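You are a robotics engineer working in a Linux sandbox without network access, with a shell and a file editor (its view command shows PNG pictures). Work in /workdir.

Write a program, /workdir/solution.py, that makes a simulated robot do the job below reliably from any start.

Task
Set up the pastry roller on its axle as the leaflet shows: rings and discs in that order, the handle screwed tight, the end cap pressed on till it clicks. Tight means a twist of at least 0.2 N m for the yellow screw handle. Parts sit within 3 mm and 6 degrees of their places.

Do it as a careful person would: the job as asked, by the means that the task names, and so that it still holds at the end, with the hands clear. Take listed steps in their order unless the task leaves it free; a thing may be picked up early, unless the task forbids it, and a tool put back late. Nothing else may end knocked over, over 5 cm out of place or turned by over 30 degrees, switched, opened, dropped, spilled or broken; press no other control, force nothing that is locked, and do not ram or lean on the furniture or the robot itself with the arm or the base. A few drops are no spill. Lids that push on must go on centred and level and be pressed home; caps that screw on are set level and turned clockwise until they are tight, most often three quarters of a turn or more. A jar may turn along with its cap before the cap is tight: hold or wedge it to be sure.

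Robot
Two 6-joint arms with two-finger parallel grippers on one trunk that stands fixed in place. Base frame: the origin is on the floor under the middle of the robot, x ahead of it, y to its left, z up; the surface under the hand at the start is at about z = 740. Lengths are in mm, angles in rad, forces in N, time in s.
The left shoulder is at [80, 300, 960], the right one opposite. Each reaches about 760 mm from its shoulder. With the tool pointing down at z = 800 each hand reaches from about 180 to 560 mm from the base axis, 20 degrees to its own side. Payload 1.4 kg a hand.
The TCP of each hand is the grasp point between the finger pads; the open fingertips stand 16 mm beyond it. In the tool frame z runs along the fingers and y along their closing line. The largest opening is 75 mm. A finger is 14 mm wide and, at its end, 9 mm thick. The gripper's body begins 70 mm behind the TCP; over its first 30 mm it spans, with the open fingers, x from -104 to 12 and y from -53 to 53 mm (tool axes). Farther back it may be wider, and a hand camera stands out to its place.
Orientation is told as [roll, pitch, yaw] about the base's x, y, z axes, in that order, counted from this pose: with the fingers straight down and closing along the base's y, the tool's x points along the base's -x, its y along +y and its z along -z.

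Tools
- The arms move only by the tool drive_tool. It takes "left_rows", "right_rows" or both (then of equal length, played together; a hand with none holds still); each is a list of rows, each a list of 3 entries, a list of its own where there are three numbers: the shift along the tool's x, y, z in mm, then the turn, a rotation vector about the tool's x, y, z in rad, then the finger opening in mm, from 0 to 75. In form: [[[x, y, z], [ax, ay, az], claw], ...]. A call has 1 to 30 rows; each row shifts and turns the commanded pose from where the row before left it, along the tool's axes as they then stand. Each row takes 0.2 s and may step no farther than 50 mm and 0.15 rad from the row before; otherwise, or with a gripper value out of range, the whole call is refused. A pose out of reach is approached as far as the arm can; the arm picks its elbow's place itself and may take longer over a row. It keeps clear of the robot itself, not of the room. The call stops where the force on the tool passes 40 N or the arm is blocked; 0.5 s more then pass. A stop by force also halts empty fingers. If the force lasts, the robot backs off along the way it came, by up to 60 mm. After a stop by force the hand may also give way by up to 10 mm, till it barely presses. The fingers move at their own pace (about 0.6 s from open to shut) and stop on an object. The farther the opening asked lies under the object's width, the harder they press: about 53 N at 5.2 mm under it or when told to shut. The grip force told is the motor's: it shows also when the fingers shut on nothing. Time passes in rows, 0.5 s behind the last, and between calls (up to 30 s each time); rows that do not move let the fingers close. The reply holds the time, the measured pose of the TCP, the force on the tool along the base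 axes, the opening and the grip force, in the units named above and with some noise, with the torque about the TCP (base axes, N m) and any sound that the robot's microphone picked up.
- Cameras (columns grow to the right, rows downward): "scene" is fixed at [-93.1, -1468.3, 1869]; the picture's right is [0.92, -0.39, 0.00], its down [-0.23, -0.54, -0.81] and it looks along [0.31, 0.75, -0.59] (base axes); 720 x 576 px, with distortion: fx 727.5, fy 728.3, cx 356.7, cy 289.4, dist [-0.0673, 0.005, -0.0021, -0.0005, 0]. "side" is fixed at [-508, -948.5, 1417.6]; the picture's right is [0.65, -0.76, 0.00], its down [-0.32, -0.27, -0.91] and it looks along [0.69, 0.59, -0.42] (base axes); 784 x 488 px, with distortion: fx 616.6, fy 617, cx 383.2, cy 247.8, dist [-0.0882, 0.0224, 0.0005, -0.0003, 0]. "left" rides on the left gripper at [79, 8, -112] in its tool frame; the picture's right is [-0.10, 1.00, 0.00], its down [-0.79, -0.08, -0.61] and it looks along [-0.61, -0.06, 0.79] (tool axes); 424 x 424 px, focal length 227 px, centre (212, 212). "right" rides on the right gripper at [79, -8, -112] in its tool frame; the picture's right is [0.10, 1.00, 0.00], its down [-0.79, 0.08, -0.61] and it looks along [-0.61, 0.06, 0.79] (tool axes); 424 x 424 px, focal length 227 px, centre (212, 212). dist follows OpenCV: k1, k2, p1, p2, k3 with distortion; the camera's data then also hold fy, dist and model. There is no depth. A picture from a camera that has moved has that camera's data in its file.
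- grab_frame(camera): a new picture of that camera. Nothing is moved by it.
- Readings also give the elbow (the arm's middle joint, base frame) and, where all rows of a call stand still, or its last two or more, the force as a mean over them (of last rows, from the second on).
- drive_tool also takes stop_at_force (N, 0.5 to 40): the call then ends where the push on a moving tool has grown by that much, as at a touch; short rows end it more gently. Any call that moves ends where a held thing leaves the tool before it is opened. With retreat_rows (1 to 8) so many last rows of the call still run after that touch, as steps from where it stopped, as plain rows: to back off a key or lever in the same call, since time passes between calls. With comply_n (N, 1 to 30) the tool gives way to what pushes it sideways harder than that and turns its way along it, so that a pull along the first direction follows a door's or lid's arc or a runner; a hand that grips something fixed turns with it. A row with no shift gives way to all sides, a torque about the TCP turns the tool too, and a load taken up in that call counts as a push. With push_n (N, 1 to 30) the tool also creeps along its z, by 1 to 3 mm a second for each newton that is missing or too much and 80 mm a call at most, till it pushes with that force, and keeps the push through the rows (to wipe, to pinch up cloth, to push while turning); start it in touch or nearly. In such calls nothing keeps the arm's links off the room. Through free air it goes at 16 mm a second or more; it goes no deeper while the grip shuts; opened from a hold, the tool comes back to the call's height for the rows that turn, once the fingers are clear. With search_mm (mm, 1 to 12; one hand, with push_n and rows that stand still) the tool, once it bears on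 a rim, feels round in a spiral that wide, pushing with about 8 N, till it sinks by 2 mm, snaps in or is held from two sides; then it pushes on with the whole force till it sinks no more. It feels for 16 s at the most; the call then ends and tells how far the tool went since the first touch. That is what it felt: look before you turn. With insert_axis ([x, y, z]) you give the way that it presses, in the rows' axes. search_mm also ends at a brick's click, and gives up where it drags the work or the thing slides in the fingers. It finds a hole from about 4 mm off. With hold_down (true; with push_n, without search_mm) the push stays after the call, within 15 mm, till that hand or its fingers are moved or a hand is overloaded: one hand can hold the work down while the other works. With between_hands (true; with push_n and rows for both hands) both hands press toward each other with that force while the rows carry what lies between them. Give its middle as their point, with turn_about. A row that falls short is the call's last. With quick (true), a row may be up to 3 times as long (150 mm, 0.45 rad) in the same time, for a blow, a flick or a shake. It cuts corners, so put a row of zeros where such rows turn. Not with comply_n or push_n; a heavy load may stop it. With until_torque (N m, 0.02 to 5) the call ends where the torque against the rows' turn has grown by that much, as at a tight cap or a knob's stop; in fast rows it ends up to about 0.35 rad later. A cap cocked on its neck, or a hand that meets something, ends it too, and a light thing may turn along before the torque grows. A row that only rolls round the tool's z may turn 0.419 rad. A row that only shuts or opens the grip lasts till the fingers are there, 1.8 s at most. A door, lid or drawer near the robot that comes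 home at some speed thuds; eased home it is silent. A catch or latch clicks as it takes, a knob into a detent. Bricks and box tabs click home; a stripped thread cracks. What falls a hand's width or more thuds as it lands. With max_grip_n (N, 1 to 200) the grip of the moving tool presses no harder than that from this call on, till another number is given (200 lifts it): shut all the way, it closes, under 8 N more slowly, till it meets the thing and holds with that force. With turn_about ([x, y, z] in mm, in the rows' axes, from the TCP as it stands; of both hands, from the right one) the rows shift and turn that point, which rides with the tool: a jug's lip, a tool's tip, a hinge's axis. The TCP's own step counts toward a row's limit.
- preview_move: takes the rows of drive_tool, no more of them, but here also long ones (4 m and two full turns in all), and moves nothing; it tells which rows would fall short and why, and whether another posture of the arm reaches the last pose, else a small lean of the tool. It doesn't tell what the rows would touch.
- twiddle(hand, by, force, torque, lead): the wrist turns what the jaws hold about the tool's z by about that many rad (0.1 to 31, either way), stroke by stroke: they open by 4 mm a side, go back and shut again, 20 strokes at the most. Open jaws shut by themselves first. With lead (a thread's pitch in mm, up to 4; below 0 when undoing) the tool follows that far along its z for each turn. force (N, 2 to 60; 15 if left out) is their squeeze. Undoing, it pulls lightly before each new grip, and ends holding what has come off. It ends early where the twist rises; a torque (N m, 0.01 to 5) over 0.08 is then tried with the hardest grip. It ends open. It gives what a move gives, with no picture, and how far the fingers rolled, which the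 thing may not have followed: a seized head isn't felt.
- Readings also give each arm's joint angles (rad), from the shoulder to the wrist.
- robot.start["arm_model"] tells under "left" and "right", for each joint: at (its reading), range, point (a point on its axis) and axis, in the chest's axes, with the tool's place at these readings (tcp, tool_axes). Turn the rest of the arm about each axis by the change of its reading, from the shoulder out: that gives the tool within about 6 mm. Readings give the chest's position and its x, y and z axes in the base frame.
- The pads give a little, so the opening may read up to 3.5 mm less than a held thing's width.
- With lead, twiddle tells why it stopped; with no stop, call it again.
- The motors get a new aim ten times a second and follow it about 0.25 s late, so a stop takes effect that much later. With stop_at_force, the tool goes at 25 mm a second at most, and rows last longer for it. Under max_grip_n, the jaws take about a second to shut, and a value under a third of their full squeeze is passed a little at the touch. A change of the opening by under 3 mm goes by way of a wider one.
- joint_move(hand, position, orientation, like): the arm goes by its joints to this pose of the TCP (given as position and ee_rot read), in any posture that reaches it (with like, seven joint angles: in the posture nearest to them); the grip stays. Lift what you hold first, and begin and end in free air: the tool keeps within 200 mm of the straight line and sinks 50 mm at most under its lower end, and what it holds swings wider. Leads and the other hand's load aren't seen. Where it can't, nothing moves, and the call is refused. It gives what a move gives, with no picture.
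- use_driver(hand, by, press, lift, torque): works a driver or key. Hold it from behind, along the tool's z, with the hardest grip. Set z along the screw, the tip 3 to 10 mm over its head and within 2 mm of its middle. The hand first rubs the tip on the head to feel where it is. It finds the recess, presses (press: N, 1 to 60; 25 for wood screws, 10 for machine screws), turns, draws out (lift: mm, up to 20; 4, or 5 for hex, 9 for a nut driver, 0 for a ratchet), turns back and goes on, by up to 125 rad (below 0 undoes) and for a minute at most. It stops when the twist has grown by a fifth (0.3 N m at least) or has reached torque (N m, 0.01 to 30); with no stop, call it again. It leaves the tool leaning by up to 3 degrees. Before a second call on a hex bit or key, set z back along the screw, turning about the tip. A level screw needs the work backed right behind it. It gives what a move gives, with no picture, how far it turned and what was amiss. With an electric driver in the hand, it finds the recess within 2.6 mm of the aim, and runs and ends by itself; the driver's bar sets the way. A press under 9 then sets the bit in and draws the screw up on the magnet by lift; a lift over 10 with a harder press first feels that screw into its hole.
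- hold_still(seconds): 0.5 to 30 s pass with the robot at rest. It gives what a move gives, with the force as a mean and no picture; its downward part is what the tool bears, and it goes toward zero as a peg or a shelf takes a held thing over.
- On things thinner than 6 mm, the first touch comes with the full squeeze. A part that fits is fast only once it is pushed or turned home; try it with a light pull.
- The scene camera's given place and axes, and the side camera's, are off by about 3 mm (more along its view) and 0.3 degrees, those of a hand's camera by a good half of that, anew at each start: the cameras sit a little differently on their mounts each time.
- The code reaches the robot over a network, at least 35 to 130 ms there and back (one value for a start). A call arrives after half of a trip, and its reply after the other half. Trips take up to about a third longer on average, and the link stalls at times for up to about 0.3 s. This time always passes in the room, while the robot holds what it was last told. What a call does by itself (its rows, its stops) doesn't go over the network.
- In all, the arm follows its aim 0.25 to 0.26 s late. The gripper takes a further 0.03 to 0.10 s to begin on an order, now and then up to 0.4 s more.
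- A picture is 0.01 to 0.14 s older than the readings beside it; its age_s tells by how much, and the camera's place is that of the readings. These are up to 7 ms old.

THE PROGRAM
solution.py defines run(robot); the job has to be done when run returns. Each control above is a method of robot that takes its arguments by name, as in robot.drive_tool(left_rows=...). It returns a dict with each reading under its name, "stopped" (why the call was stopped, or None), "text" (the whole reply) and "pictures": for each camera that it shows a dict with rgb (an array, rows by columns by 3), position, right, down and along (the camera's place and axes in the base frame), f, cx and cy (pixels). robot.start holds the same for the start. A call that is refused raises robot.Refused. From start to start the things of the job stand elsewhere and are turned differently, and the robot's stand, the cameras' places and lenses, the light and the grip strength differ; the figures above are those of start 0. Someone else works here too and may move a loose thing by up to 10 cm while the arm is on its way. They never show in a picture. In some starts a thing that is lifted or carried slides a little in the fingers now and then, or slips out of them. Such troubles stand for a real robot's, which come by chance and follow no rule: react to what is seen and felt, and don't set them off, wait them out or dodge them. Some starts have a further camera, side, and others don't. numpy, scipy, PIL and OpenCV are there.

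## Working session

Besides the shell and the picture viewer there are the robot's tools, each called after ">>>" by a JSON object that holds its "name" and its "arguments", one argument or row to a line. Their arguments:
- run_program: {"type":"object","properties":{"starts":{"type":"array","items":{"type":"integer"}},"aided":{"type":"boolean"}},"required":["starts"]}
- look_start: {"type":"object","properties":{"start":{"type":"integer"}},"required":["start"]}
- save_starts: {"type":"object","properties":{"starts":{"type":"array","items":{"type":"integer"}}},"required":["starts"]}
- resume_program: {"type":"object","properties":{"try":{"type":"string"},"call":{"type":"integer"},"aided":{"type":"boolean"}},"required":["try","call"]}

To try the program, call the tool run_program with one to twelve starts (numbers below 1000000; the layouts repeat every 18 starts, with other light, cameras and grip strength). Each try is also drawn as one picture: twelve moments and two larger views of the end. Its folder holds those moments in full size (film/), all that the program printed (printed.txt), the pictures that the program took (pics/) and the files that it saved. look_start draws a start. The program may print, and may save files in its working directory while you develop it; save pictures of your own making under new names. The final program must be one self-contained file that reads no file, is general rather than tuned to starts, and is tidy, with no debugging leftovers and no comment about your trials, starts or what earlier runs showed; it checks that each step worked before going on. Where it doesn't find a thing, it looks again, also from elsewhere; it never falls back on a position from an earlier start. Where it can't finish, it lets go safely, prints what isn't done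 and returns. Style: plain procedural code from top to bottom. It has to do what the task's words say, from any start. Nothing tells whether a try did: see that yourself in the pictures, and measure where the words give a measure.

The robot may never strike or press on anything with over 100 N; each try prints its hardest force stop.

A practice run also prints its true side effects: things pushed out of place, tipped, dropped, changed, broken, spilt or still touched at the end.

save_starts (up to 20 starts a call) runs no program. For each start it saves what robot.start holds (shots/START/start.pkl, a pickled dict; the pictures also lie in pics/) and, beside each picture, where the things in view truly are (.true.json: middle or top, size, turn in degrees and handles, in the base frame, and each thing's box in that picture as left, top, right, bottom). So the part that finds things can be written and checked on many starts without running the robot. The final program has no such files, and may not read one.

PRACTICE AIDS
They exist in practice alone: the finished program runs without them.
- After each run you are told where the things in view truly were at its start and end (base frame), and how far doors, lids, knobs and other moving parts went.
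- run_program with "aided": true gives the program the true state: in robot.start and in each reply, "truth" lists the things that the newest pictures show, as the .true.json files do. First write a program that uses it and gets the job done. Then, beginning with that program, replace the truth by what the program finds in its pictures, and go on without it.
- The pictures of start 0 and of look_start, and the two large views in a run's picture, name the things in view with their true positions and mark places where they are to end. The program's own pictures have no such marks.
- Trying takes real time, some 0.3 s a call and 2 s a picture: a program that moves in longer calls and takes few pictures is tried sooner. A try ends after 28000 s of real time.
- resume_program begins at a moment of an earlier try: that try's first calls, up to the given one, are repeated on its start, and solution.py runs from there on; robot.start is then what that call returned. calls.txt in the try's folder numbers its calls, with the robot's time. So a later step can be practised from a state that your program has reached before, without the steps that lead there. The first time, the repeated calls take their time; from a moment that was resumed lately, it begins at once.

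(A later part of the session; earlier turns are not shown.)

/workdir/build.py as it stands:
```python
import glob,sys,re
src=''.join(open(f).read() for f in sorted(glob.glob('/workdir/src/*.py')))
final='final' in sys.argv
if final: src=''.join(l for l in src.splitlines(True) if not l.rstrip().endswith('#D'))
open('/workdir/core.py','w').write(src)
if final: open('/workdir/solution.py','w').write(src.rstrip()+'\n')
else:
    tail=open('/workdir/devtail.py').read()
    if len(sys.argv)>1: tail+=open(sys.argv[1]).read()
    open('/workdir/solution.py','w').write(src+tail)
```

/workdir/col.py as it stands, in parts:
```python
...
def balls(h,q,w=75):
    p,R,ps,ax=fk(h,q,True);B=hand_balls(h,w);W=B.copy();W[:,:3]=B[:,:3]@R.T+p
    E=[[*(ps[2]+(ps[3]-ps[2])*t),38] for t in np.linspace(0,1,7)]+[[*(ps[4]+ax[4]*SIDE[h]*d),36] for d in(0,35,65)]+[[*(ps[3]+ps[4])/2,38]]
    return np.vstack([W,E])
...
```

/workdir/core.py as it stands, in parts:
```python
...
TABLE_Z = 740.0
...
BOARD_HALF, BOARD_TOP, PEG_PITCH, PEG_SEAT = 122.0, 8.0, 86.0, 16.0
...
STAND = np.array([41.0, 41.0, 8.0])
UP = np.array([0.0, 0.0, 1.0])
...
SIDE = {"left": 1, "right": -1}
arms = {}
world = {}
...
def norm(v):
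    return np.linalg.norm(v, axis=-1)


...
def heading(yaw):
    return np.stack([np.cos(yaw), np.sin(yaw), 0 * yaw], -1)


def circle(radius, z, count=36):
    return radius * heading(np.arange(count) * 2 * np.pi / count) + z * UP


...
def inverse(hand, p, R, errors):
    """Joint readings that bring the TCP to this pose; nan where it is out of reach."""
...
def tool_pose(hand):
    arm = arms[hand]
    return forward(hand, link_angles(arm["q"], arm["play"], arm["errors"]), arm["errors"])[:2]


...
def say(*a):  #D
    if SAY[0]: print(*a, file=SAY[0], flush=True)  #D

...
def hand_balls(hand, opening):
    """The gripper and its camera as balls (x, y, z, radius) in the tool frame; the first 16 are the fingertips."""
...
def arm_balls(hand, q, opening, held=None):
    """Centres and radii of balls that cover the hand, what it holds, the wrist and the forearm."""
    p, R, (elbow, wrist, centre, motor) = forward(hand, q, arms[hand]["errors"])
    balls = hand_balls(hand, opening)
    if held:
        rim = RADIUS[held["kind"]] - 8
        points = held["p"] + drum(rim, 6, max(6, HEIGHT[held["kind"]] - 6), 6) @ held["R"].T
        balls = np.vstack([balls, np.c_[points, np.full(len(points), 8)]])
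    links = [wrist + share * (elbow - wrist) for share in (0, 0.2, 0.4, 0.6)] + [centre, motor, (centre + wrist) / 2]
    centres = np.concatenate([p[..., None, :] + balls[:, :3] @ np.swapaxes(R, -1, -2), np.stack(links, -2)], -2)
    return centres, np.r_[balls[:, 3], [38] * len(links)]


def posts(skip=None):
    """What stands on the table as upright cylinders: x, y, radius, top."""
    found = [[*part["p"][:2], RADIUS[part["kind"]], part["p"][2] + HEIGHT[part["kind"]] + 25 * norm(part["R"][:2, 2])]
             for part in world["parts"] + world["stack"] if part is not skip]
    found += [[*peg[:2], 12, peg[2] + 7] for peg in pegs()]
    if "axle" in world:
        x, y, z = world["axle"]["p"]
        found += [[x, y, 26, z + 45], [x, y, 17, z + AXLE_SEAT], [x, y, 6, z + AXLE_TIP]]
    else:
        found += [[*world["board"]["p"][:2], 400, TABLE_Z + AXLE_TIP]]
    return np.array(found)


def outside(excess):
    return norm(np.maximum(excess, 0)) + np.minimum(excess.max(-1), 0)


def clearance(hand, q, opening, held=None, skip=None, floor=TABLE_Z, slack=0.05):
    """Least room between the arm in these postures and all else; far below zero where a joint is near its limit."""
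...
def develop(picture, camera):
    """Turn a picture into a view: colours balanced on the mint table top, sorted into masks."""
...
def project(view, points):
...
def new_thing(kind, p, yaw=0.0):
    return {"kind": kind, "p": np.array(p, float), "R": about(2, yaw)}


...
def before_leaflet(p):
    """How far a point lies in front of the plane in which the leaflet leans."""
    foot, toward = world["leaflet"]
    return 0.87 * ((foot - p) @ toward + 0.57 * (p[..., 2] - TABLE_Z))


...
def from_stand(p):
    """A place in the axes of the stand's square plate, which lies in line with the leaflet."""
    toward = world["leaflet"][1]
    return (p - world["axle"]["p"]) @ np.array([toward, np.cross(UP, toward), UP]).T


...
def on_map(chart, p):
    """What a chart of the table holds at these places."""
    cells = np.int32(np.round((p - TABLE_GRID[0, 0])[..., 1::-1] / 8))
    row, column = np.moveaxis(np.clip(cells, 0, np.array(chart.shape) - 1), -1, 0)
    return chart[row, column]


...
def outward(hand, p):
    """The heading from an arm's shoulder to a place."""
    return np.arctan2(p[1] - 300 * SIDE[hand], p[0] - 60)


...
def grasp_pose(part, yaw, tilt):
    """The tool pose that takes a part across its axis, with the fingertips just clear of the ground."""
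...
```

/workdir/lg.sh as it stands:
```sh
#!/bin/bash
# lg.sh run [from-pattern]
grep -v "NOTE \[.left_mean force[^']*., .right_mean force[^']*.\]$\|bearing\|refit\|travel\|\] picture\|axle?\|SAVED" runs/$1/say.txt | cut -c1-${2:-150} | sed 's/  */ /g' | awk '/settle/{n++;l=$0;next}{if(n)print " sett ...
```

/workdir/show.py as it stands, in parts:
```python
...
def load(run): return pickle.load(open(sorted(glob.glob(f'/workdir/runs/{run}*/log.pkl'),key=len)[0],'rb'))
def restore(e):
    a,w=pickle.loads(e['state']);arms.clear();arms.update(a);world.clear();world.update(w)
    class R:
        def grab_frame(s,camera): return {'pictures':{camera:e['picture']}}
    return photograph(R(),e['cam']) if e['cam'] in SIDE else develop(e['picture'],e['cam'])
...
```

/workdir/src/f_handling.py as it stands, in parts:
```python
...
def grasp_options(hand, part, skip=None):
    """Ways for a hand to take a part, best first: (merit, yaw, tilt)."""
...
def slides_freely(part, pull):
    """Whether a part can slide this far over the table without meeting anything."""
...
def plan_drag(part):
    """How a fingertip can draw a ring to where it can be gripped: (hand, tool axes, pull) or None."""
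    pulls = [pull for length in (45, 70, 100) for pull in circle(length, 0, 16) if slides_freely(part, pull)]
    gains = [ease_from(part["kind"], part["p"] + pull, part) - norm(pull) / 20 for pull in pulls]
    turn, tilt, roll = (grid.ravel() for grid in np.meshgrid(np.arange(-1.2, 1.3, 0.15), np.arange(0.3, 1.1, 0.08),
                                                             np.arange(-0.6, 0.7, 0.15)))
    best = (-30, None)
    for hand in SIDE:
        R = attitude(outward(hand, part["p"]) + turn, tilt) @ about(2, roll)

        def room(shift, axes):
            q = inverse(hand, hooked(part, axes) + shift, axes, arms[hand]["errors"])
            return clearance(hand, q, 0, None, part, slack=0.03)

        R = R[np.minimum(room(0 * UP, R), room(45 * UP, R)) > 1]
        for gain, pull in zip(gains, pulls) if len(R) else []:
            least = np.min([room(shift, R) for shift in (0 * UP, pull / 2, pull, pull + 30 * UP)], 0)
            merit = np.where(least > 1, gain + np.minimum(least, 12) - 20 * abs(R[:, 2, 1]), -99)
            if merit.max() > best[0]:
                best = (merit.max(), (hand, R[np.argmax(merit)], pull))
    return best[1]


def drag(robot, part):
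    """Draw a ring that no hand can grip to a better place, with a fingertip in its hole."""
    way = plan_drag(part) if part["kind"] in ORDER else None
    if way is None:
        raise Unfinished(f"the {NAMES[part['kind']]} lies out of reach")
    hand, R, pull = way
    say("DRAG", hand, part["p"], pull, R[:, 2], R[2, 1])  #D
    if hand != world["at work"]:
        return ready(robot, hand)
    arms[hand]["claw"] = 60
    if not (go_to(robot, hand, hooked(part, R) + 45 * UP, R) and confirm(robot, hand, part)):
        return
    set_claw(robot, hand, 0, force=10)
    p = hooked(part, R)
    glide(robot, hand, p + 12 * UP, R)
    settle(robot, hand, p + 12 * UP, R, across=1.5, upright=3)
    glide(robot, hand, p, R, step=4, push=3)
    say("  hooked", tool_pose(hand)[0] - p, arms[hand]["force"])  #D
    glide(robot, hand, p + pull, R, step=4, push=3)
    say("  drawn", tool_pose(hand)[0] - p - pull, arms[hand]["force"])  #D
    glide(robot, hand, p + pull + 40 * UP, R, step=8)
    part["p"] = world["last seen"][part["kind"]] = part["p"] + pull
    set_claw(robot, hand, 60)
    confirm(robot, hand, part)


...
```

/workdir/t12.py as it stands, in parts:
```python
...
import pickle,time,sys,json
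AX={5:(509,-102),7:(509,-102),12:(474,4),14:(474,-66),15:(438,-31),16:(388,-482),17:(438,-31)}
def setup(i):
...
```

View /workdir/v/a.png

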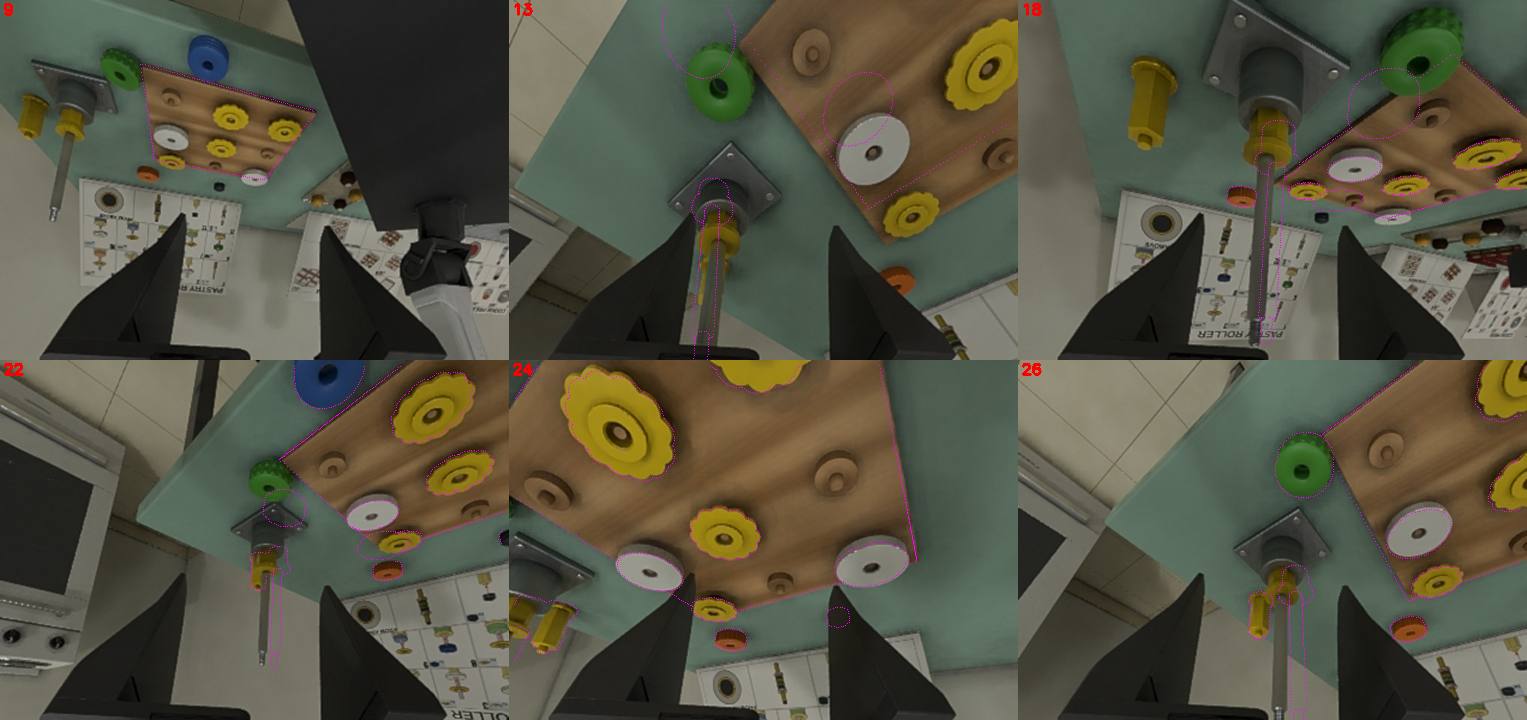

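```bash
cd /workdir; for r in 19 20 22 25 27; do echo == $r; grep "bearing" runs/015_start$r/say.txt | python3 -c "
import sys,re
o=[]
for l in sys.stdin:
    g=[list(map(float,x.split())) for x in re.findall(r'\[([^\]]*)\]',l)]
    o.append('%s%.0f/%.1f:%.2f,%s'%(l.split()[1][0],sum(x*x for x in g[0])**.5,sum(x*x for x in g[1])**.5,g[2][0],'%.2f'%g[2][1] if len(g[2])>1 else ''))
print(' '.join(o))"; done; ./lg.sh 015_start25 170 | sed -n '/PLAN orange/,$p' | head -60
```

```text
== 19
r14/1.1:0.70, r7/1.1:0.61, r4/0.2:0.72, r1/0.1:0.58, r4/0.5:0.72,0.00 r8/0.6:0.72,0.87 r6/0.2:0.91,0.00 r5/0.5:0.81,0.88 r5/0.3:0.69,0.88 r5/0.9:0.47,0.91 r2/0.2:0.89,0.00 r2/0.3:0.87,0.85 r4/0.6:0.78,0.94 r0/0.0:0.00,0.00 r3/0.5:0.94,0.95 r1/0.4:0.80,0.00 r5/0.6:0.90,0.78 l3/1.8:0.83,0.53 l6/0.9:0.52,0.33 l5/0.2:0.74,0.00 l4/0.6:0.70,0.67 l3/0.6:0.29,0.67 l2/0.3:0.74,0.72 l2/0.1:0.83,0.73 l2/0.1:0.74,0.71 l0/0.2:0.62,0.83 l1/0.3:0.00,0.78 l3/0.4:0.32,0.66 l1/0.3:0.82,0.75 l3/0.4:0.00,0.00 l1/0.2:0.00,0.70 l1/0.5:0.00,0.00 l5/1.2:0.00,0.73 l7/0.5:0.00,0.51 l5/1.1:0.00,0.63 l1/0.3:0.00,0.45 l3/1.1:0.00,0.58 l0/0.0:0.00,0.00 l11/0.5:0.00,0.61 l0/0.0:0.00,0.00 l3/1.5:0.00,0.68 l2/0.8:0.76,0.00 l1/0.3:0.70,0.00 l2/0.4:0.76,0.40 l3/1.4:0.00,0.60 l1/1.0:0.00,0.48 l3/1.3:0.00,0.57 l0/0.0:0.00,0.00 l2/0.8:0.00,0.74 l5/1.2:0.93,0.36 l3/0.4:0.70,0.37 l1/0.3:0.77,0.38 l3/0.5:0.64,0.00 l3/0.6:0.77,0.00 l1/0.2:0.82,0.00 l2/0.2:0.88,0.00 l2/0.3:0.69,0.67 l1/0.3:0.64,0.47 l1/0.3:0.77,0.44 l1/0.3:0.90,0.85 l2/0.5:0.00,0.49 l1/0.6:0.00,0.48
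== 20
r15/1.8:0.72, r12/1.3:0.73, r6/0.3:0.77, r2/0.2:0.72, r7/1.5:0.37,0.92 r2/0.4:0.81,0.88 r6/0.3:0.73,0.00 r5/0.5:0.57,1.00 r7/0.4:0.63,0.96 r1/0.2:0.00,0.97 r1/0.7:0.81,0.00 r2/0.2:0.84,0.97 r2/0.3:0.00,0.87 r1/0.1:0.89,0.92 r2/0.7:0.49,0.57 r5/0.2:0.90,0.76 r1/0.2:0.00,0.00 r2/0.4:0.98,0.00 r0/0.0:0.00,0.00 r0/0.0:0.00,0.00 r3/0.2:0.00,0.99 r1/0.2:0.94,0.00 r6/0.5:0.92,0.71 r0/0.0:0.00,0.00 r2/0.3:0.00,0.76 r3/0.9:0.00,0.00 r6/0.8:0.88,0.61 l15/1.9:0.79,0.00 l16/2.5:0.79,0.42 l6/0.2:0.65,0.45 l5/0.7:0.89,0.40 l13/0.2:0.48,0.39 l3/1.2:0.00,0.66 l3/0.5:0.90,0.48 l5/0.9:0.86,0.46 l3/1.0:0.85,0.58 l2/0.4:0.75,0.34 l3/0.8:0.41,0.08 l1/0.2:0.88,0.39 l3/0.5:0.00,0.00 l1/1.7:0.00,0.49 l1/0.1:0.00,0.00 l2/0.7:0.00,0.79 l0/0.0:0.00,0.00 l0/0.9:0.00,0.58 l0/0.0:0.00,0.00 l4/0.3:0.00,0.82 l6/0.9:0.00,0.60 l5/0.6:0.94,0.42 l4/0.4:0.82,0.41 l9/1.2:0.64,0.59 l6/0.9:0.37,0.00 l8/1.6:0.72,0.00 l2/0.4:0.90,0.60 l1/0.1:0.88,0.00 l2/0.3:0.92,0.41 l5/0.4:0.00,0.68 l5/0.6:0.90,0.00 l0/0.2:0.80,0.00 l1/0.1:0.78,0.53 l2/2.4:0.00,0.55 l5/0.8:0.00,0.44
== 22
r5/3.4:0.58, r2/0.5:0.67, r5/0.4:0.57, r2/0.2:0.54, r3/0.3:0.46,0.00 r4/0.4:0.65,0.96 r3/0.4:0.42,0.00 r2/0.4:0.41,0.92 r1/0.1:0.75,0.00 r2/0.4:0.75,0.91 r1/0.1:0.75,0.00 r3/0.4:0.46,0.99 r0/0.0:0.00,0.00 r1/0.1:0.73,0.97 r2/0.6:0.00,0.00 r1/0.2:0.78,0.81 r5/0.8:0.00,0.00 r1/0.1:0.79,0.79 r2/0.3:0.52,0.00 r1/0.3:0.80,0.63 l12/4.4:0.92,0.64 l8/1.4:0.86,0.52 l5/0.6:0.84,0.00 l9/1.0:0.89,0.53 l8/0.4:0.95,0.00 l8/0.9:0.93,0.68 l7/0.6:0.93,0.00 l3/0.4:0.78,0.75 l1/0.7:0.83,0.00 l2/0.2:0.79,0.71 l0/0.2:0.96,0.00 l11/0.5:0.96,0.67 l1/0.1:0.00,0.00 l6/1.5:0.00,0.58 l1/0.1:0.00,0.00 l6/1.4:0.00,0.62 l0/0.0:0.00,0.00 l5/1.0:0.00,0.67 l2/0.5:0.95,0.00 l7/0.8:0.00,0.51 l4/2.0:0.00,0.57 l5/0.3:0.00,0.53 l5/0.6:0.97,0.48 l1/0.3:0.00,0.49 l1/0.2:0.00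,0.34 l2/1.3:0.00,0.73 l8/1.0:0.00,0.66 l0/0.1:0.00,1.00 l2/0.7:0.00,0.70 r2/0.9:0.55,0.65 r2/0.3:0.74,0.00
== 25
r10/5.7:0.80, r7/0.5:0.57, r15/1.7:0.68, r4/0.4:0.63, r5/1.1:0.45,0.84 r3/0.7:0.86,0.39 r5/0.5:0.86,0.94 r7/1.5:0.79,0.95 r3/0.7:0.86,0.00 r13/1.1:0.89,0.76 r3/0.5:0.95,0.00 r3/0.3:0.60,0.20 r4/0.6:0.57,0.95 r6/1.1:0.59,0.00 r5/0.5:0.92,0.89 r2/0.2:0.92,0.00 r10/0.5:0.90,0.78 r0/0.0:0.00,0.00 r0/0.0:0.00,0.00 r0/0.0:0.00,0.00 r3/0.3:0.00,0.98 r6/1.2:0.00,0.96 r5/0.6:0.00,0.63 r8/0.4:0.92,0.74 r2/0.3:0.91,0.00 r6/0.4:0.94,0.68 l8/5.2:0.78,0.00 l10/1.1:0.67,0.33 l6/1.0:0.78,0.34 l9/1.2:0.90,0.53 l3/0.3:0.84,0.70 l5/0.7:0.00,0.69 l2/0.3:0.88,0.00 l7/0.4:0.94,0.69 l2/0.2:0.97,0.49 l3/0.6:0.00,0.61 l3/0.4:0.49,0.00 l2/0.6:0.00,0.58
== 27
r10/3.0:0.69, r4/0.7:0.75, r5/0.1:0.79, r2/0.3:0.37, r3/0.9:0.00,0.93 r3/0.2:0.00,0.91 r2/0.6:0.69,0.00 r4/1.2:0.92,0.62 r2/0.1:0.90,0.00 r20/0.4:0.65,0.86 r0/0.3:0.93,0.00 r3/0.5:0.41,0.95 r4/0.3:0.87,0.89 r1/0.1:0.00,0.97 r3/0.2:0.00,0.94 r1/0.3:0.97,0.00 r2/0.4:0.88,0.85 r0/0.0:0.00,0.00 r5/0.1:0.00,0.76 r1/0.1:0.93,0.00 r3/0.4:0.89,0.72 r3/0.4:0.35,0.60 r5/0.4:0.00,0.80 r1/0.1:0.89,0.00 r7/0.9:0.00,0.78 r0/0.0:0.00,0.00 r6/1.1:0.00,0.58 r2/0.3:0.00,0.00 r6/0.6:0.00,0.63 r0/0.0:0.00,0.00 r5/1.5:0.00,0.47 r0/0.0:0.00,0.00 r2/0.3:0.93,0.53 r0/0.0:0.00,0.00 r0/0.0:0.00,0.00
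PLAN orange [713.08 -29.88 740. ] None
DRAG right [713.08 -29.88 740. ] [-41.57 -17.22 0. ] [ 0.8 0.07 -0.59] 0.35125994046856124
 seen orange [708.1 -34.12 745.28] [-4.98 -4.24 5.28] [0.02 0. 1. ] 0.73 False [0.8 0.73 0.54]
 [79] NOTE ['the right forearm leant on something, up to 4 N']
 settle x3 [0.27 1.31 2.91]
 [82] NOTE ['the right forearm leant on something, up to 6 N']
 hooked [0.73 1.59 5.06] [3. 1.5 0.8]
 [83] NOTE ['the right forearm leant on something, up to 12 N']
 drawn [7.5 8.06 5.39] [1.1 2.2 2.1]
 seen orange [665.09 -53.6 745.89] [-1.43 -2.26 0.61] [0.05 0. 1. ] 0.86 False [0.71 0.86 0.7 ]
PLAN orange [665.09 -53.6 745.89] ('right', np.float64(0.12491017452385628), np.float64(0.7853981633974483), None)
 seen orange [664.52 -52.51 744.24] [-0.57 1.08 -1.65] [0.02 0.01 1. ] 0.75 False [0.84 0.75 0.66]
 settle x8 [0.37 0.32 2.4 ]
 grip 44.1 [4.11 2.28 2.94]
 hold [13.63 -0.07 10.26] [-0.25 -0.26 0.71] [-0. 0. 0.] 0.81 0.81 44.1
 hold [13.38 -0.33 10.97] [-0.59 0.09 0.36] [ 0. -0.01 -0. ] 0.89 0.89 44.1
 hold [12.79 -0.23 11.33] [-0.18 0.01 0.28] [ 0. 0. -0.] 0.89 0.89 44.1
 settle x3 [ 0.15 -0.37 -0.51]
 sink [5.92 1.28 9.59] [-2.4 -0.6 1.9]
 stir 2 [2.87 0.8 9.28] [1.1 0.4 3.1]
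 stir 4 [3.28 2.04 9.83] [ 2.4 -0.2 2.5]
 stir 6 [3.24 1.1 8.98] [2.4 0.2 3.2]
 hold [12.61 -0.22 11.6 ] [ 0.04 0.09 -0.03] [-0. -0.01 0. ] 0.92 0.92 43.9
 hold [12.65 -0.13 11.57] [-0.03 -0.07 -0.05] [ 0. 0.01 -0. ] 0.91 0.91 43.9
 settle x3 [ 0.52 -0.63 -0.67]
 sink [ 0.66 -0.38 2.11] [-0.1 0.1 2.2]
PLAN orange [480.71 -28.66 756. ] ('right', np.float64(0.04923440208167995), np.float64(0.5235987755982988), None)
 seen orange [482.79 -28.5 756. ] [2.08 0.16 0. ] [0. 0. 1.] 0.76 True [0.79 0.72 0.76]
 settle x2 [-0.35 -0.03 -0.01]
 grip 45.8 [-0.35 -0.03 -0.01]
 hold [ 4.17 -0. 10.97] [ 0.28 -0.09 -1.26] [-0. 0.01 0. ] 0.84 0.84 45.8
 hold [ 4.45 -0.1 9.71] [ 0.44 -0.11 -0.71] [-0. -0. 0.] 0.78 0.78 45.8
 hold [ 4.88 -0.21 9. ] [ 0.47 -0.06 -0.42] [-0.01 0. 0. ] 0.78 0.78 45.8
 settle x4 [-0.62 0.27 -1.2 ]
 sink [ 0.14 -0.44 2.26] [0.2 0.1 0.9]
 sink [-1.3 -0.13 0.16] [-2.7 -0.7 -0.7]
 down 77.41164776296104 [ -0.98 -0.44 -70.94] [-0.7 -0.3 0.1]
 on axle orange [-0.58 -1. 1.36] [-0. 0. 1.] 0.95 1
PLAN disc [359.16 -22.81 756. ] ('right', np.float64(0.9817192378273394), np.float64(0.5235987755982988), None)
 seen disc [361.06 -18.92 756. ] [1.9 3.89 0. ] [0. 0. 1.] 0.97 True [0.97 0.84 0.97]
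 settle x4 [1.31 0.61 0.33]
 grip 49.6 [1.63 0.27 0.36]
 hold [5.31 0. 9.89] [-0.77 0.07 -0.39] [-0. -0.01 0. ] 0.93 0.93 49.6
 hold [4.53 0.07 9.5 ] [-0.36 -0.08 0.18] [ 0. 0.01 -0. ] 0.93 0.93 49.6
 hold [ 4.17 -0.01 9.68] [-0.18 -0. 0.3 ] [ 0. 0. -0.] 0.95 0.95 49.6
 settle x2 [ 0.58 0.13 -0.19]
 sink [-2.02 -0.64 -4.21] [3.3 1.7 0.6]
 sink [-0.47 -0.1 0.76] [3. 1.6 1.2]
 down 78.40384077287086 [ -0.66 -0.3 -76.93] [ 0. 0.3 -0.1]
 on axle disc [ 0.09 -0.71 -0.11] [-0. 0. 1.] 0.87 1
PLAN green [582.79 -66.94 740. ] None
DRAG left [582.79 -66.94 740. ] [31.82 31.82 0. ] [ 0.39 -0.51 -0.76] 7.152253092420526e-17
PLAN green [582.88 -66.7 740. ] None
Traceback (most recent call last):
 File "solution.py", line 1684, in run
 mount(robot, kind)
 ~~~~~^^^^^^^^^^^^^
 File "solution.py", line 1633, in mount
 hand = fetch(robot, kind)
 File "solution.py", line 1482, in fetch
```

```bash
cd /workdir; ls runs/015_start25/film; sed -n '76,86p' runs/015_start25/calls.txt; python3 show.py 015_start25 78,86 0,0,424,424 1.2 3; cp v/a.png v/b.png
```

```text
00_0s.png
01_27s.png
02_52s.png
03_97s.png
04_113s.png
05_135s.png
06_165s.png
07_199s.png
08_240s.png
09_300s.png
10_357s.png
11_422s.png
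76 186.0 s drive_tool
77 186.1 s grab_frame
78 191.0 s drive_tool
79 192.4 s drive_tool
80 193.2 s drive_tool
81 194.0 s drive_tool
82 195.6 s drive_tool
83 198.6 s drive_tool
84 200.2 s drive_tool
85 201.6 s drive_tool
86 201.7 s grab_frame
```

View /workdir/runs/015_start25/film.png

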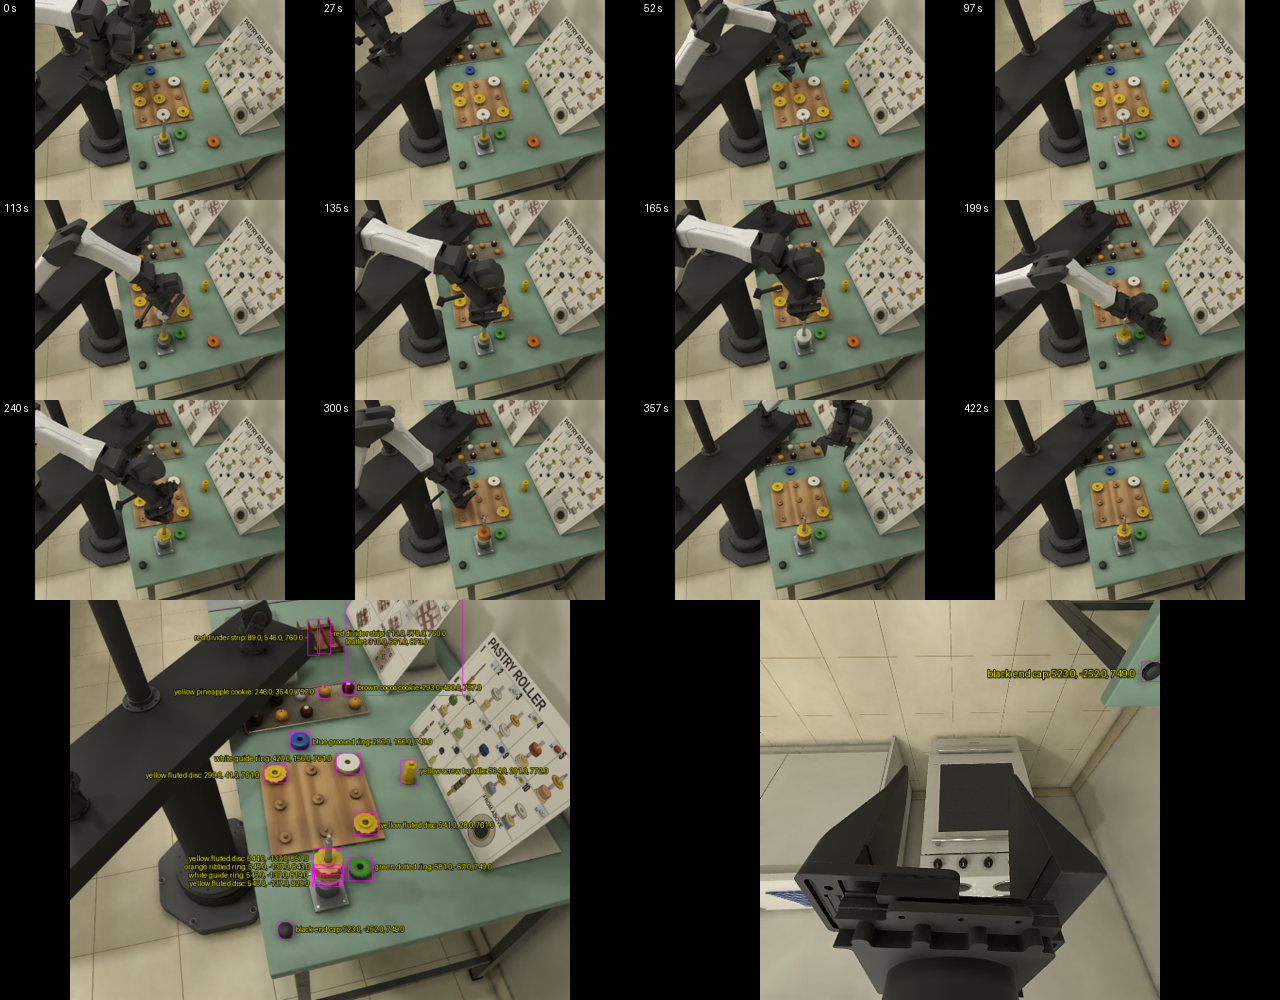

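```bash
cd /workdir; cat > t29.py <<'E'
from show import *
def draw(img,v,hand,q,op,sc,box):
    x0,y0,x1,y1=box;im=cv2.resize(img[y0:y1,x0:x1],None,fx=sc,fy=sc,interpolation=cv2.INTER_CUBIC)
    im=np.uint8(255*(im/255.)**0.6)
    C,r=arm_balls(hand,q,op)
    for c,rad in zip(C,r):
        if rad<10: continue
        u=(project(v,c[None])[0]-[x0,y0]+.5)*sc;d=(c-v['p'])@v['R'][:,2]
        cv2.circle(im,(int(u[0]),int(u[1])),int(rad*v['f'][0]/d*sc),(0,0,255) if rad>30 else (0,200,0),1)
    return im
if __name__=='__main__':
    L=load('015_start25');e=[e for e in L['log'] if e['n']==86][0];restore(e)
    s=[e for e in L['log'] if e['cam']=='scene']
    v=develop(s[0]['picture'],'scene')
    p,R=tool_pose('right');q=inverse('right',p-35*UP,R,arms['right']['errors']);print(q,world['axle']['p'])
    C,r=arm_balls('right',q,0);print(np.c_[C[-7:],norm(C[-7:,:2]-world['axle']['p'][:2])])
    img=cv2.imread('runs/015_start25/film/07_199s.png');print(img.shape)
    cv2.imwrite('v/a.png',draw(img,v,'right',q,0,3.2,(100,140,560,460)))
E
python3 t29.py
```

```text
[ 0.43  1.13  1.23 -0.15  1.85  0.58] [ 546.7  -136.33  740.  ]
[[ 496.74 -109.5   939.26   56.71]
 [ 457.87 -126.15  965.64   89.4 ]
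 [ 419.01 -142.81  992.01  127.85]
 [ 380.15 -159.46 1018.39  168.15]
 [ 549.58  -87.01  892.59   49.41]
 [ 585.15  -70.75  940.7    76.02]
 [ 523.16  -98.25  915.92   44.77]]
(400, 640, 3)
```

View /workdir/v/a.png

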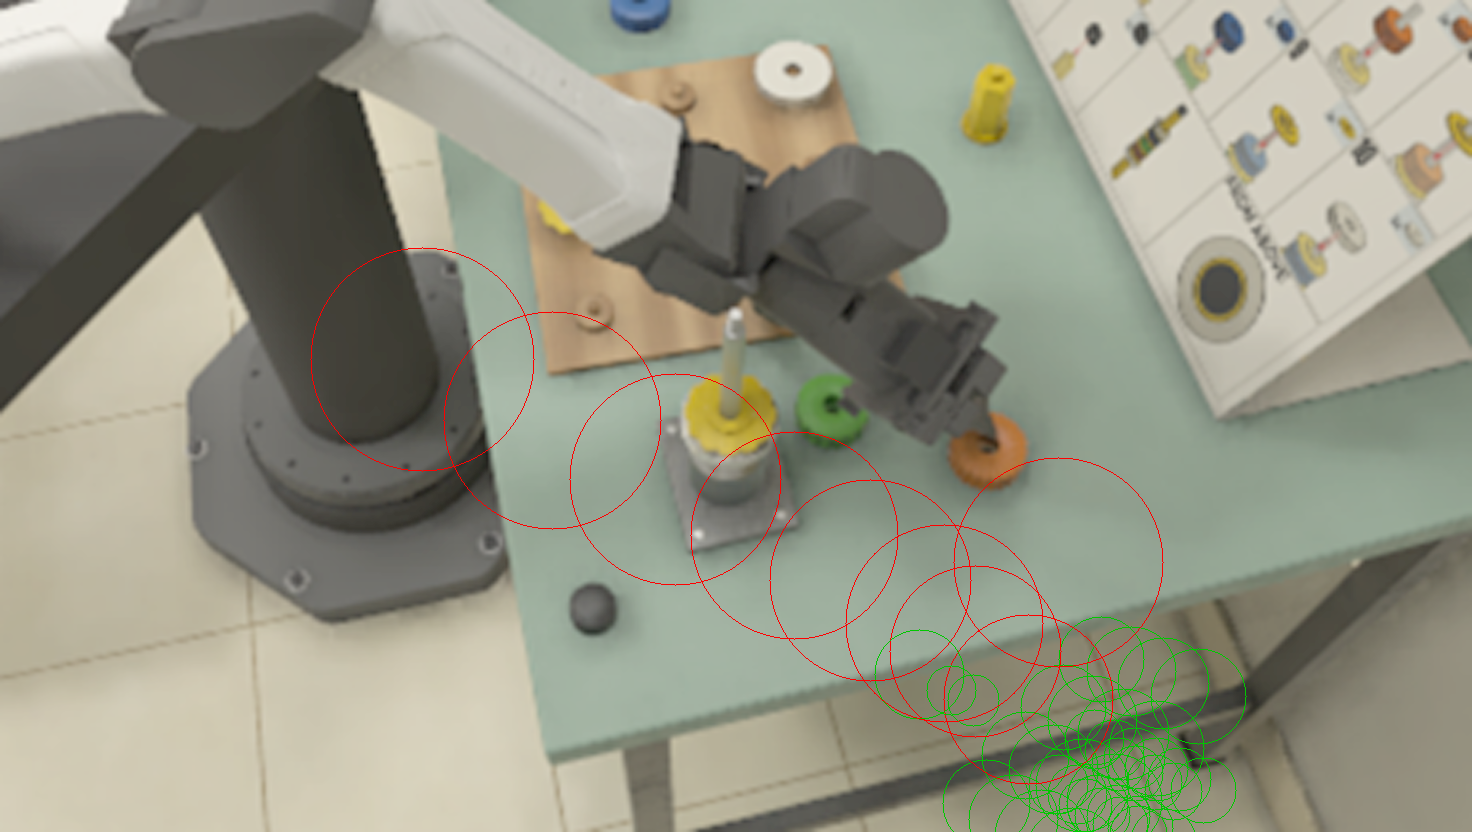

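```bash
cd /workdir; sed -i "s#img=cv2.imread('runs/015_start25/film/07_199s.png');print(img.shape)#img=cv2.imread('runs/015_start25/film/07_199s.png');H,W=v['image'].shape[:2];print(img.shape,H,W);img=cv2.resize(img,(W,H),interpolation=cv2.INTER_CUBIC)#; s#3.2,(100,140,560,460)#2.8,(140,170,620,470)#" t29.py; python3 t29.py
```

```text
[ 0.43  1.13  1.23 -0.15  1.85  0.58] [ 546.7  -136.33  740.  ]
[[ 496.74 -109.5   939.26   56.71]
 [ 457.87 -126.15  965.64   89.4 ]
 [ 419.01 -142.81  992.01  127.85]
 [ 380.15 -159.46 1018.39  168.15]
 [ 549.58  -87.01  892.59   49.41]
 [ 585.15  -70.75  940.7    76.02]
 [ 523.16  -98.25  915.92   44.77]]
(400, 640, 3) 576 720
```

View /workdir/v/a.png

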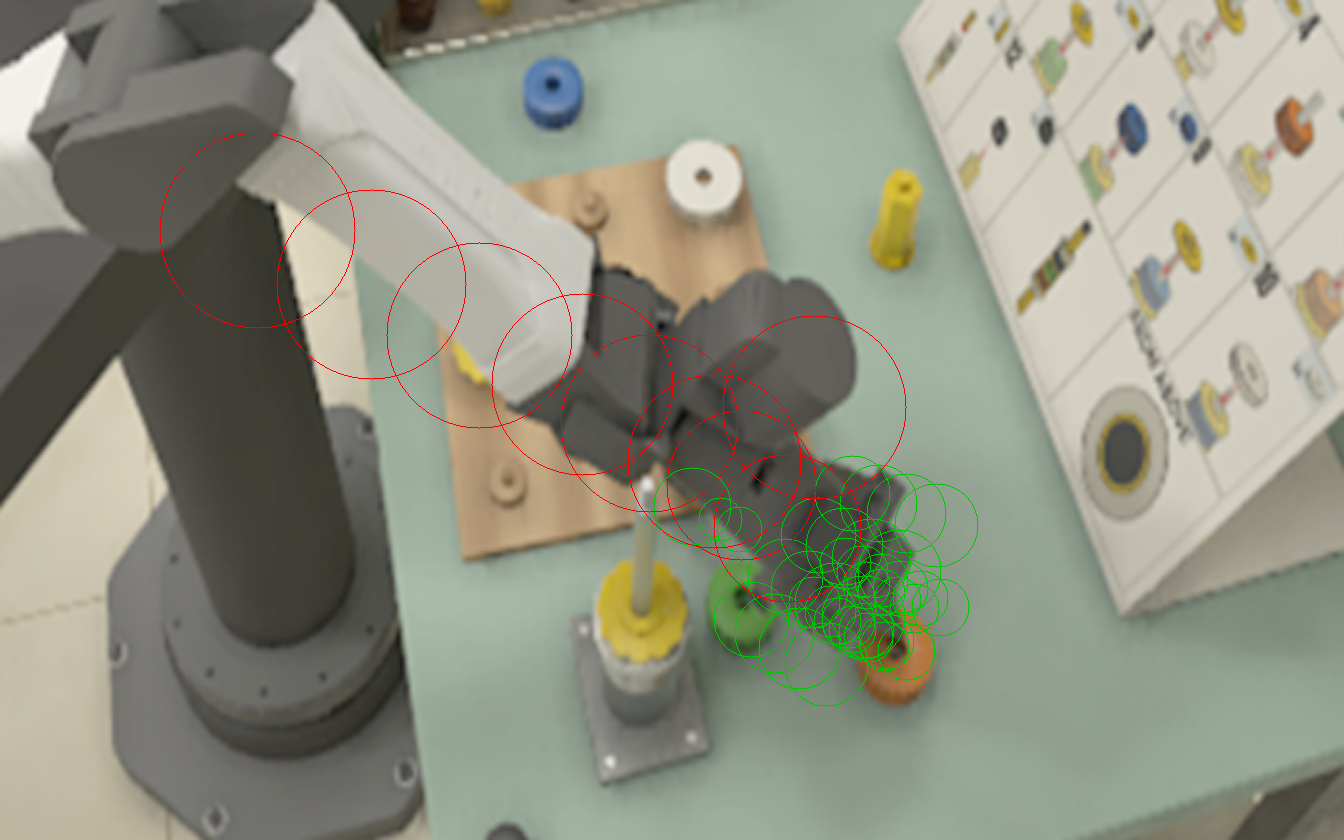

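```bash
cd /workdir; sed -i "s#img=cv2.resize(img,(W,H),interpolation=cv2.INTER_CUBIC)#img=cv2.resize(img,None,fx=1.44,fy=1.44,interpolation=cv2.INTER_CUBIC)[:,101:821]#; s#2.8,(140,170,620,470)#3,(100,170,560,470)#" t29.py; python3 t29.py >/dev/null
```

```text
(no output)
```

View /workdir/v/a.png

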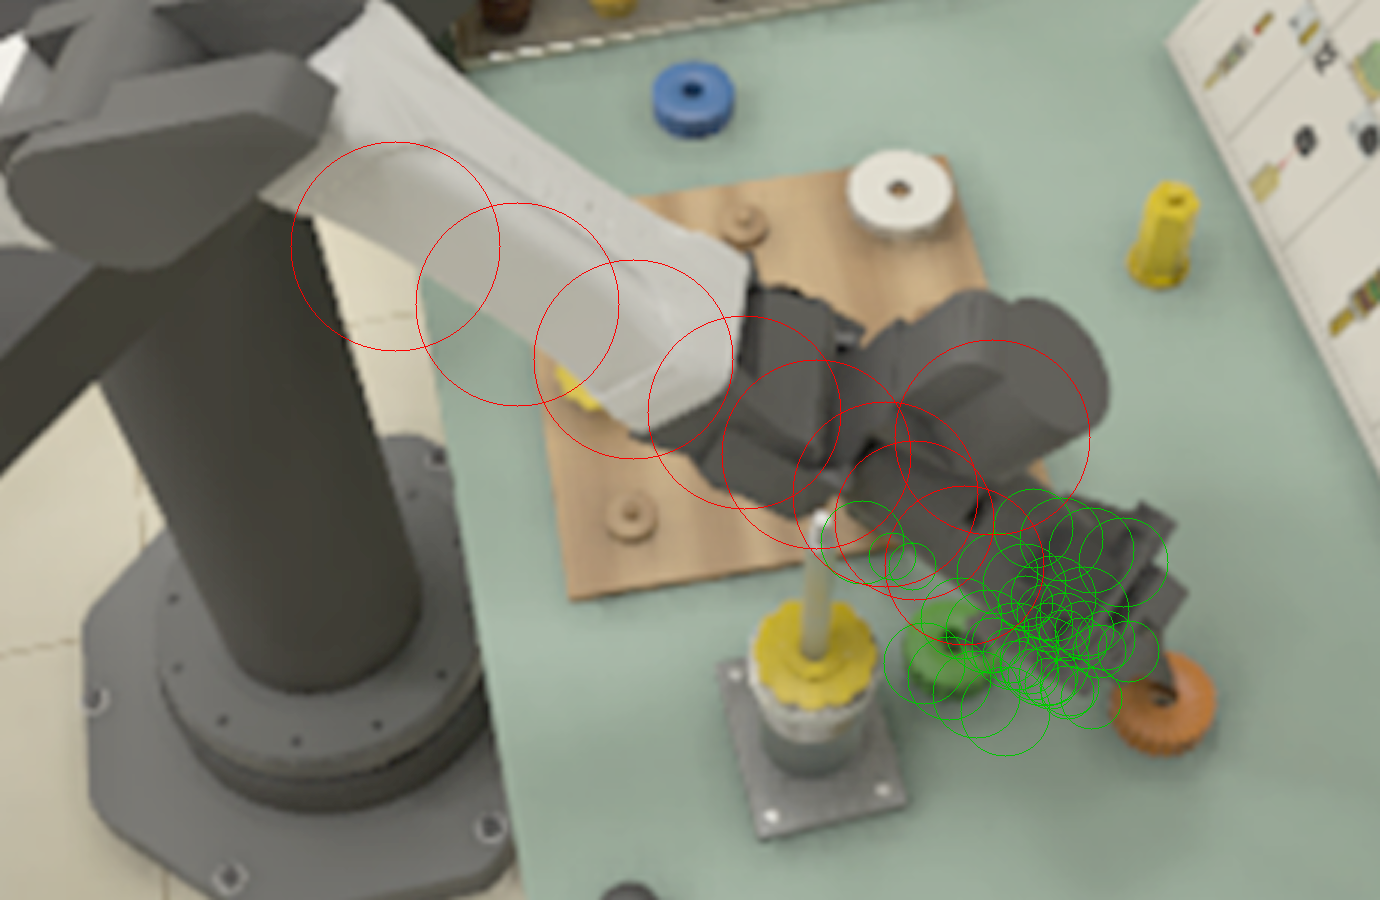

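```bash
cd /workdir; python3 - <<'E'
s=open('src/b_motion.py').read()
old=s[s.index("    links = [wrist + share * (elbow - wrist)"):s.index("def posts(")]
new='''    across = 14 * heading(np.pi / 2 - SIDE[hand] * q[..., 0])
    links = [wrist + share * (elbow - wrist) + side * across for share in (0, 0.13, 0.27, 0.45) for side in (-1, 1)]
    links += [centre, motor, (centre + wrist) / 2, wrist + 0.65 * (elbow - wrist)]
    centres = np.concatenate([p[..., None, :] + balls[:, :3] @ np.swapaxes(R, -1, -2), np.stack(links, -2)], -2)
    return centres, np.r_[balls[:, 3], [35] * 8, [38] * 4]


'''
s=s.replace(old,new)
open('src/b_motion.py','w').write(s)
s=open('t12.py').read().replace("7:(509,-102)","7:(545,-137)")
open('t12.py','w').write(s)
E
python3 build.py; cat > t30.py <<'E'
from show import *
import core
L=load('015_start25');e=L['log'][-1];restore(e)
g=[p for p in world['parts'] if p['kind']=='green'][0];print(g['p'],from_stand(g['p']),world['axle']['p'],len(world['stack']))
def why(hand,q,op,skip):
    C,r=arm_balls(hand,q,op);o={}
    H=C[:,2];ft=np.arange(len(r))<16
    o['floor']=H-TABLE_Z+20*ft
    ob=abs((C-world['board']['p'])@world['board']['R'])-[BOARD_HALF,BOARD_HALF,BOARD_TOP];o['board']=outside(ob)
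    o['plate']=outside(abs(from_stand(C))-STAND);o['leaf']=before_leaflet(C)
    o['clut']=np.hypot(on_map(world["from clutter"], C), np.maximum(H - TABLE_Z - 45, 0))+99*ft
    for x,y,ra,top in posts(skip): o['post %d,%d,%d,%d'%(x,y,ra,top)]=np.hypot(np.maximum(np.hypot(C[:,0]-x,C[:,1]-y)-ra,0),np.maximum(H-top,0))
    return sorted((round(float((v-r).min()),1),k,int(np.argmin(v-r))) for k,v in o.items())[:3]
for stack in (world['stack'],[]):
  world['stack']=stack
  for hand in SIDE:
    turn,tilt=(a.ravel() for a in np.meshgrid(np.arange(-1.8,1.8,.05),np.arange(0,1.1,.04)))
    p,R=grasp_pose(g,outward(hand,g['p'])+turn,tilt);q=inverse(hand,p,R,arms[hand]['errors'])
    for op in (68,58):
        room=clearance(hand,q,op,None,g);k=np.argmax(room);print(len(stack),hand,op,'%.1f turn %.2f tilt %.2f'%(room[k],turn[k],tilt[k]),q[k],why(hand,q[k],op,g))
print(hand_balls('left',68).shape)
E
python3 t30.py
```

```text
[585.29 -66.6  740.  ] [75.36 21.78  0.  ] [ 547.03 -135.09  740.  ] 4
4 left 68 -4.0 turn -0.85 tilt 0.92 [ 0.46  1.42  0.59  0.53  0.8  -0.68] [(-4.0, 'plate', 2), (1.8, 'floor', 68), (2.5, 'board', 68)]
4 left 58 -0.1 turn 0.20 tilt 0.84 [0.64 1.17 1.09 0.07 1.71 0.23] [(-0.1, 'post 546,-136,28,824', 28), (0.0, 'plate', 2), (-0.0, 'post 546,-136,26,862', 40)]
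4 right 68 -4.6 turn 0.95 tilt 0.48 [ 0.38  1.35  0.53  0.95  1.18 -1.03] [(-4.6, 'post 546,-136,26,862', 62), (-4.6, 'post 547,-135,6,941', 79), (-4.3, 'post 546,-136,26,834', 62)]
4 right 58 -4.6 turn 0.95 tilt 0.48 [ 0.38  1.35  0.53  0.95  1.18 -1.03] [(-4.6, 'post 546,-136,26,862', 62), (-4.6, 'post 547,-135,6,941', 79), (-4.3, 'post 546,-136,26,834', 62)]
0 left 68 -1.5 turn 0.35 tilt 0.84 [0.66 1.2  1.03 0.14 1.83 0.35] [(-1.5, 'plate', 2), (-1.3, 'post 480,-28,12,763', 68), (-1.2, 'post 547,-135,26,785', 26)]
0 left 58 2.3 turn 0.35 tilt 0.72 [0.65 1.3  0.75 0.43 1.79 0.38] [(2.3, 'plate', 8), (3.1, 'post 547,-135,26,785', 26), (7.6, 'post 547,-135,17,814', 32)]
0 right 68 1.6 turn 0.30 tilt 0.44 [ 0.42  1.19  0.88  0.62  1.45 -0.36] [(2.1, 'post 547,-135,6,941', 79), (15.4, 'post 547,-135,17,814', 68), (18.0, 'board', 3)]
0 right 58 1.6 turn 0.30 tilt 0.44 [ 0.42  1.19  0.88  0.62  1.45 -0.36] [(2.1, 'post 547,-135,6,941', 79), (15.4, 'post 547,-135,17,814', 68), (19.4, 'post 547,-135,26,785', 34)]
(69, 4)
```

```bash
cd /workdir; python3 - <<'E'
s=open('src/f_handling.py').read()
old=s[s.index('    pulls = [pull for length in (45, 70, 100)'):s.index('    turn, tilt, roll = (grid')]
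new='''    pulls = [pull for length in (30, 50, 75, 100) for pull in circle(length, 0, 20) if slides_freely(part, pull)]
    gains = [max([-99] + [option[0] for hand in SIDE for option in grasp_options(hand, moved, part)[:1]])
             for moved in (new_thing(part["kind"], part["p"] + pull) for pull in pulls)]
'''
s=s.replace(old,new)
s=s.replace("gain + np.minimum(least, 12) - 20 * abs(R[:, 2, 1]), -99)","gain + np.minimum(least, 12) - 10 * abs(R[:, 2, 1]) - norm(pull) / 25, -99)")
s=s.replace('say("DRAG", hand, part["p"], pull, R[:, 2], R[2, 1])  #D','say("DRAG", hand, part["p"], pull, R[:, 2], R[2, 1])  #D')
s=s.replace("best = (merit.max(), (hand, R[np.argmax(merit)], pull))","best = (merit.max(), (hand, R[np.argmax(merit)], pull))\n                world['dbg'] = (gain, least[np.argmax(merit)])  #D")
open('src/f_handling.py','w').write(s)
E
python3 build.py; cat > t31.py <<'E'
from show import *
import time
L=load('015_start25')
for n,k in ((-1,'green'),(None,'orange')):
  e=L['log'][-1] if n else [e for e in L['log'] if e['n']==77][0];restore(e)
  if not n: a,w=L['state'];arms['left']=a['left']
  g=[p for p in world['parts'] if p['kind']==k][0];p0=g['p'].copy()
  for d in ([0,0,0],[4,0,0],[-4,0,0],[0,4,0],[0,-4,0]):
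    g['p']=p0+d;t=time.time();w=plan_drag(g);print(k,g['p'],w and (w[0],w[1][:,2],w[1][2,1],w[2],world['dbg']),'%.1fs'%(time.time()-t))
E
python3 t31.py
```

```text
green [585.29 -66.6  740.  ] ('left', array([ 0.32, -0.56, -0.76]), np.float64(7.152253092420526e-17), array([ 9.27, 28.53,  0.  ]), (np.float64(18.26961714162382), np.float64(16.70676513729987))) 4.2s
green [589.29 -66.6  740.  ] ('left', array([ 0.32, -0.56, -0.76]), np.float64(7.152253092420526e-17), array([ 0., 30.,  0.]), (np.float64(18.26961714162382), np.float64(16.710432016166813))) 4.0s
green [581.29 -66.6  740.  ] ('left', array([ 0.31, -0.56, -0.76]), np.float64(7.152253092420526e-17), array([ 9.27, 28.53,  0.  ]), (np.float64(18.26961714162382), np.float64(16.424264994991404))) 4.2s
green [585.29 -62.6  740.  ] ('left', array([ 0.32, -0.56, -0.76]), np.float64(7.152253092420526e-17), array([ 9.27, 28.53,  0.  ]), (np.float64(18.26961714162382), np.float64(18.172962296572663))) 4.8s
green [585.29 -70.6  740.  ] ('left', array([ 0.31, -0.56, -0.76]), np.float64(7.152253092420526e-17), array([ 0., 30.,  0.]), (np.float64(18.26961714162382), np.float64(14.690988355274527))) 3.7s
orange [713.08 -29.88 740.  ] ('right', array([ 0.78,  0.19, -0.59]), np.float64(-0.45598160322294007), array([-80.9 ,  58.78,   0.  ]), (np.float64(16.175222039230622), np.float64(5.222332586438625))) 1.9s
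orange [717.08 -29.88 740.  ] None 1.7s
orange [709.08 -29.88 740.  ] ('right', array([ 0.78,  0.2 , -0.59]), np.float64(-0.45598160322294007), array([-60.68,  44.08,   0.  ]), (np.float64(16.175222039230622), np.float64(3.217220482322311))) 2.0s
orange [713.08 -25.88 740.  ] ('right', array([ 0.78,  0.2 , -0.59]), np.float64(-0.45598160322294007), array([-60.68,  44.08,   0.  ]), (np.float64(16.175222039230622), np.float64(3.951254985762322))) 1.8s
orange [713.08 -33.88 740.  ] ('right', array([ 0.78,  0.19, -0.59]), np.float64(-0.45598160322294007), array([-80.9 ,  58.78,   0.  ]), (np.float64(16.175222039230622), np.float64(4.818483599788983))) 1.9s
```

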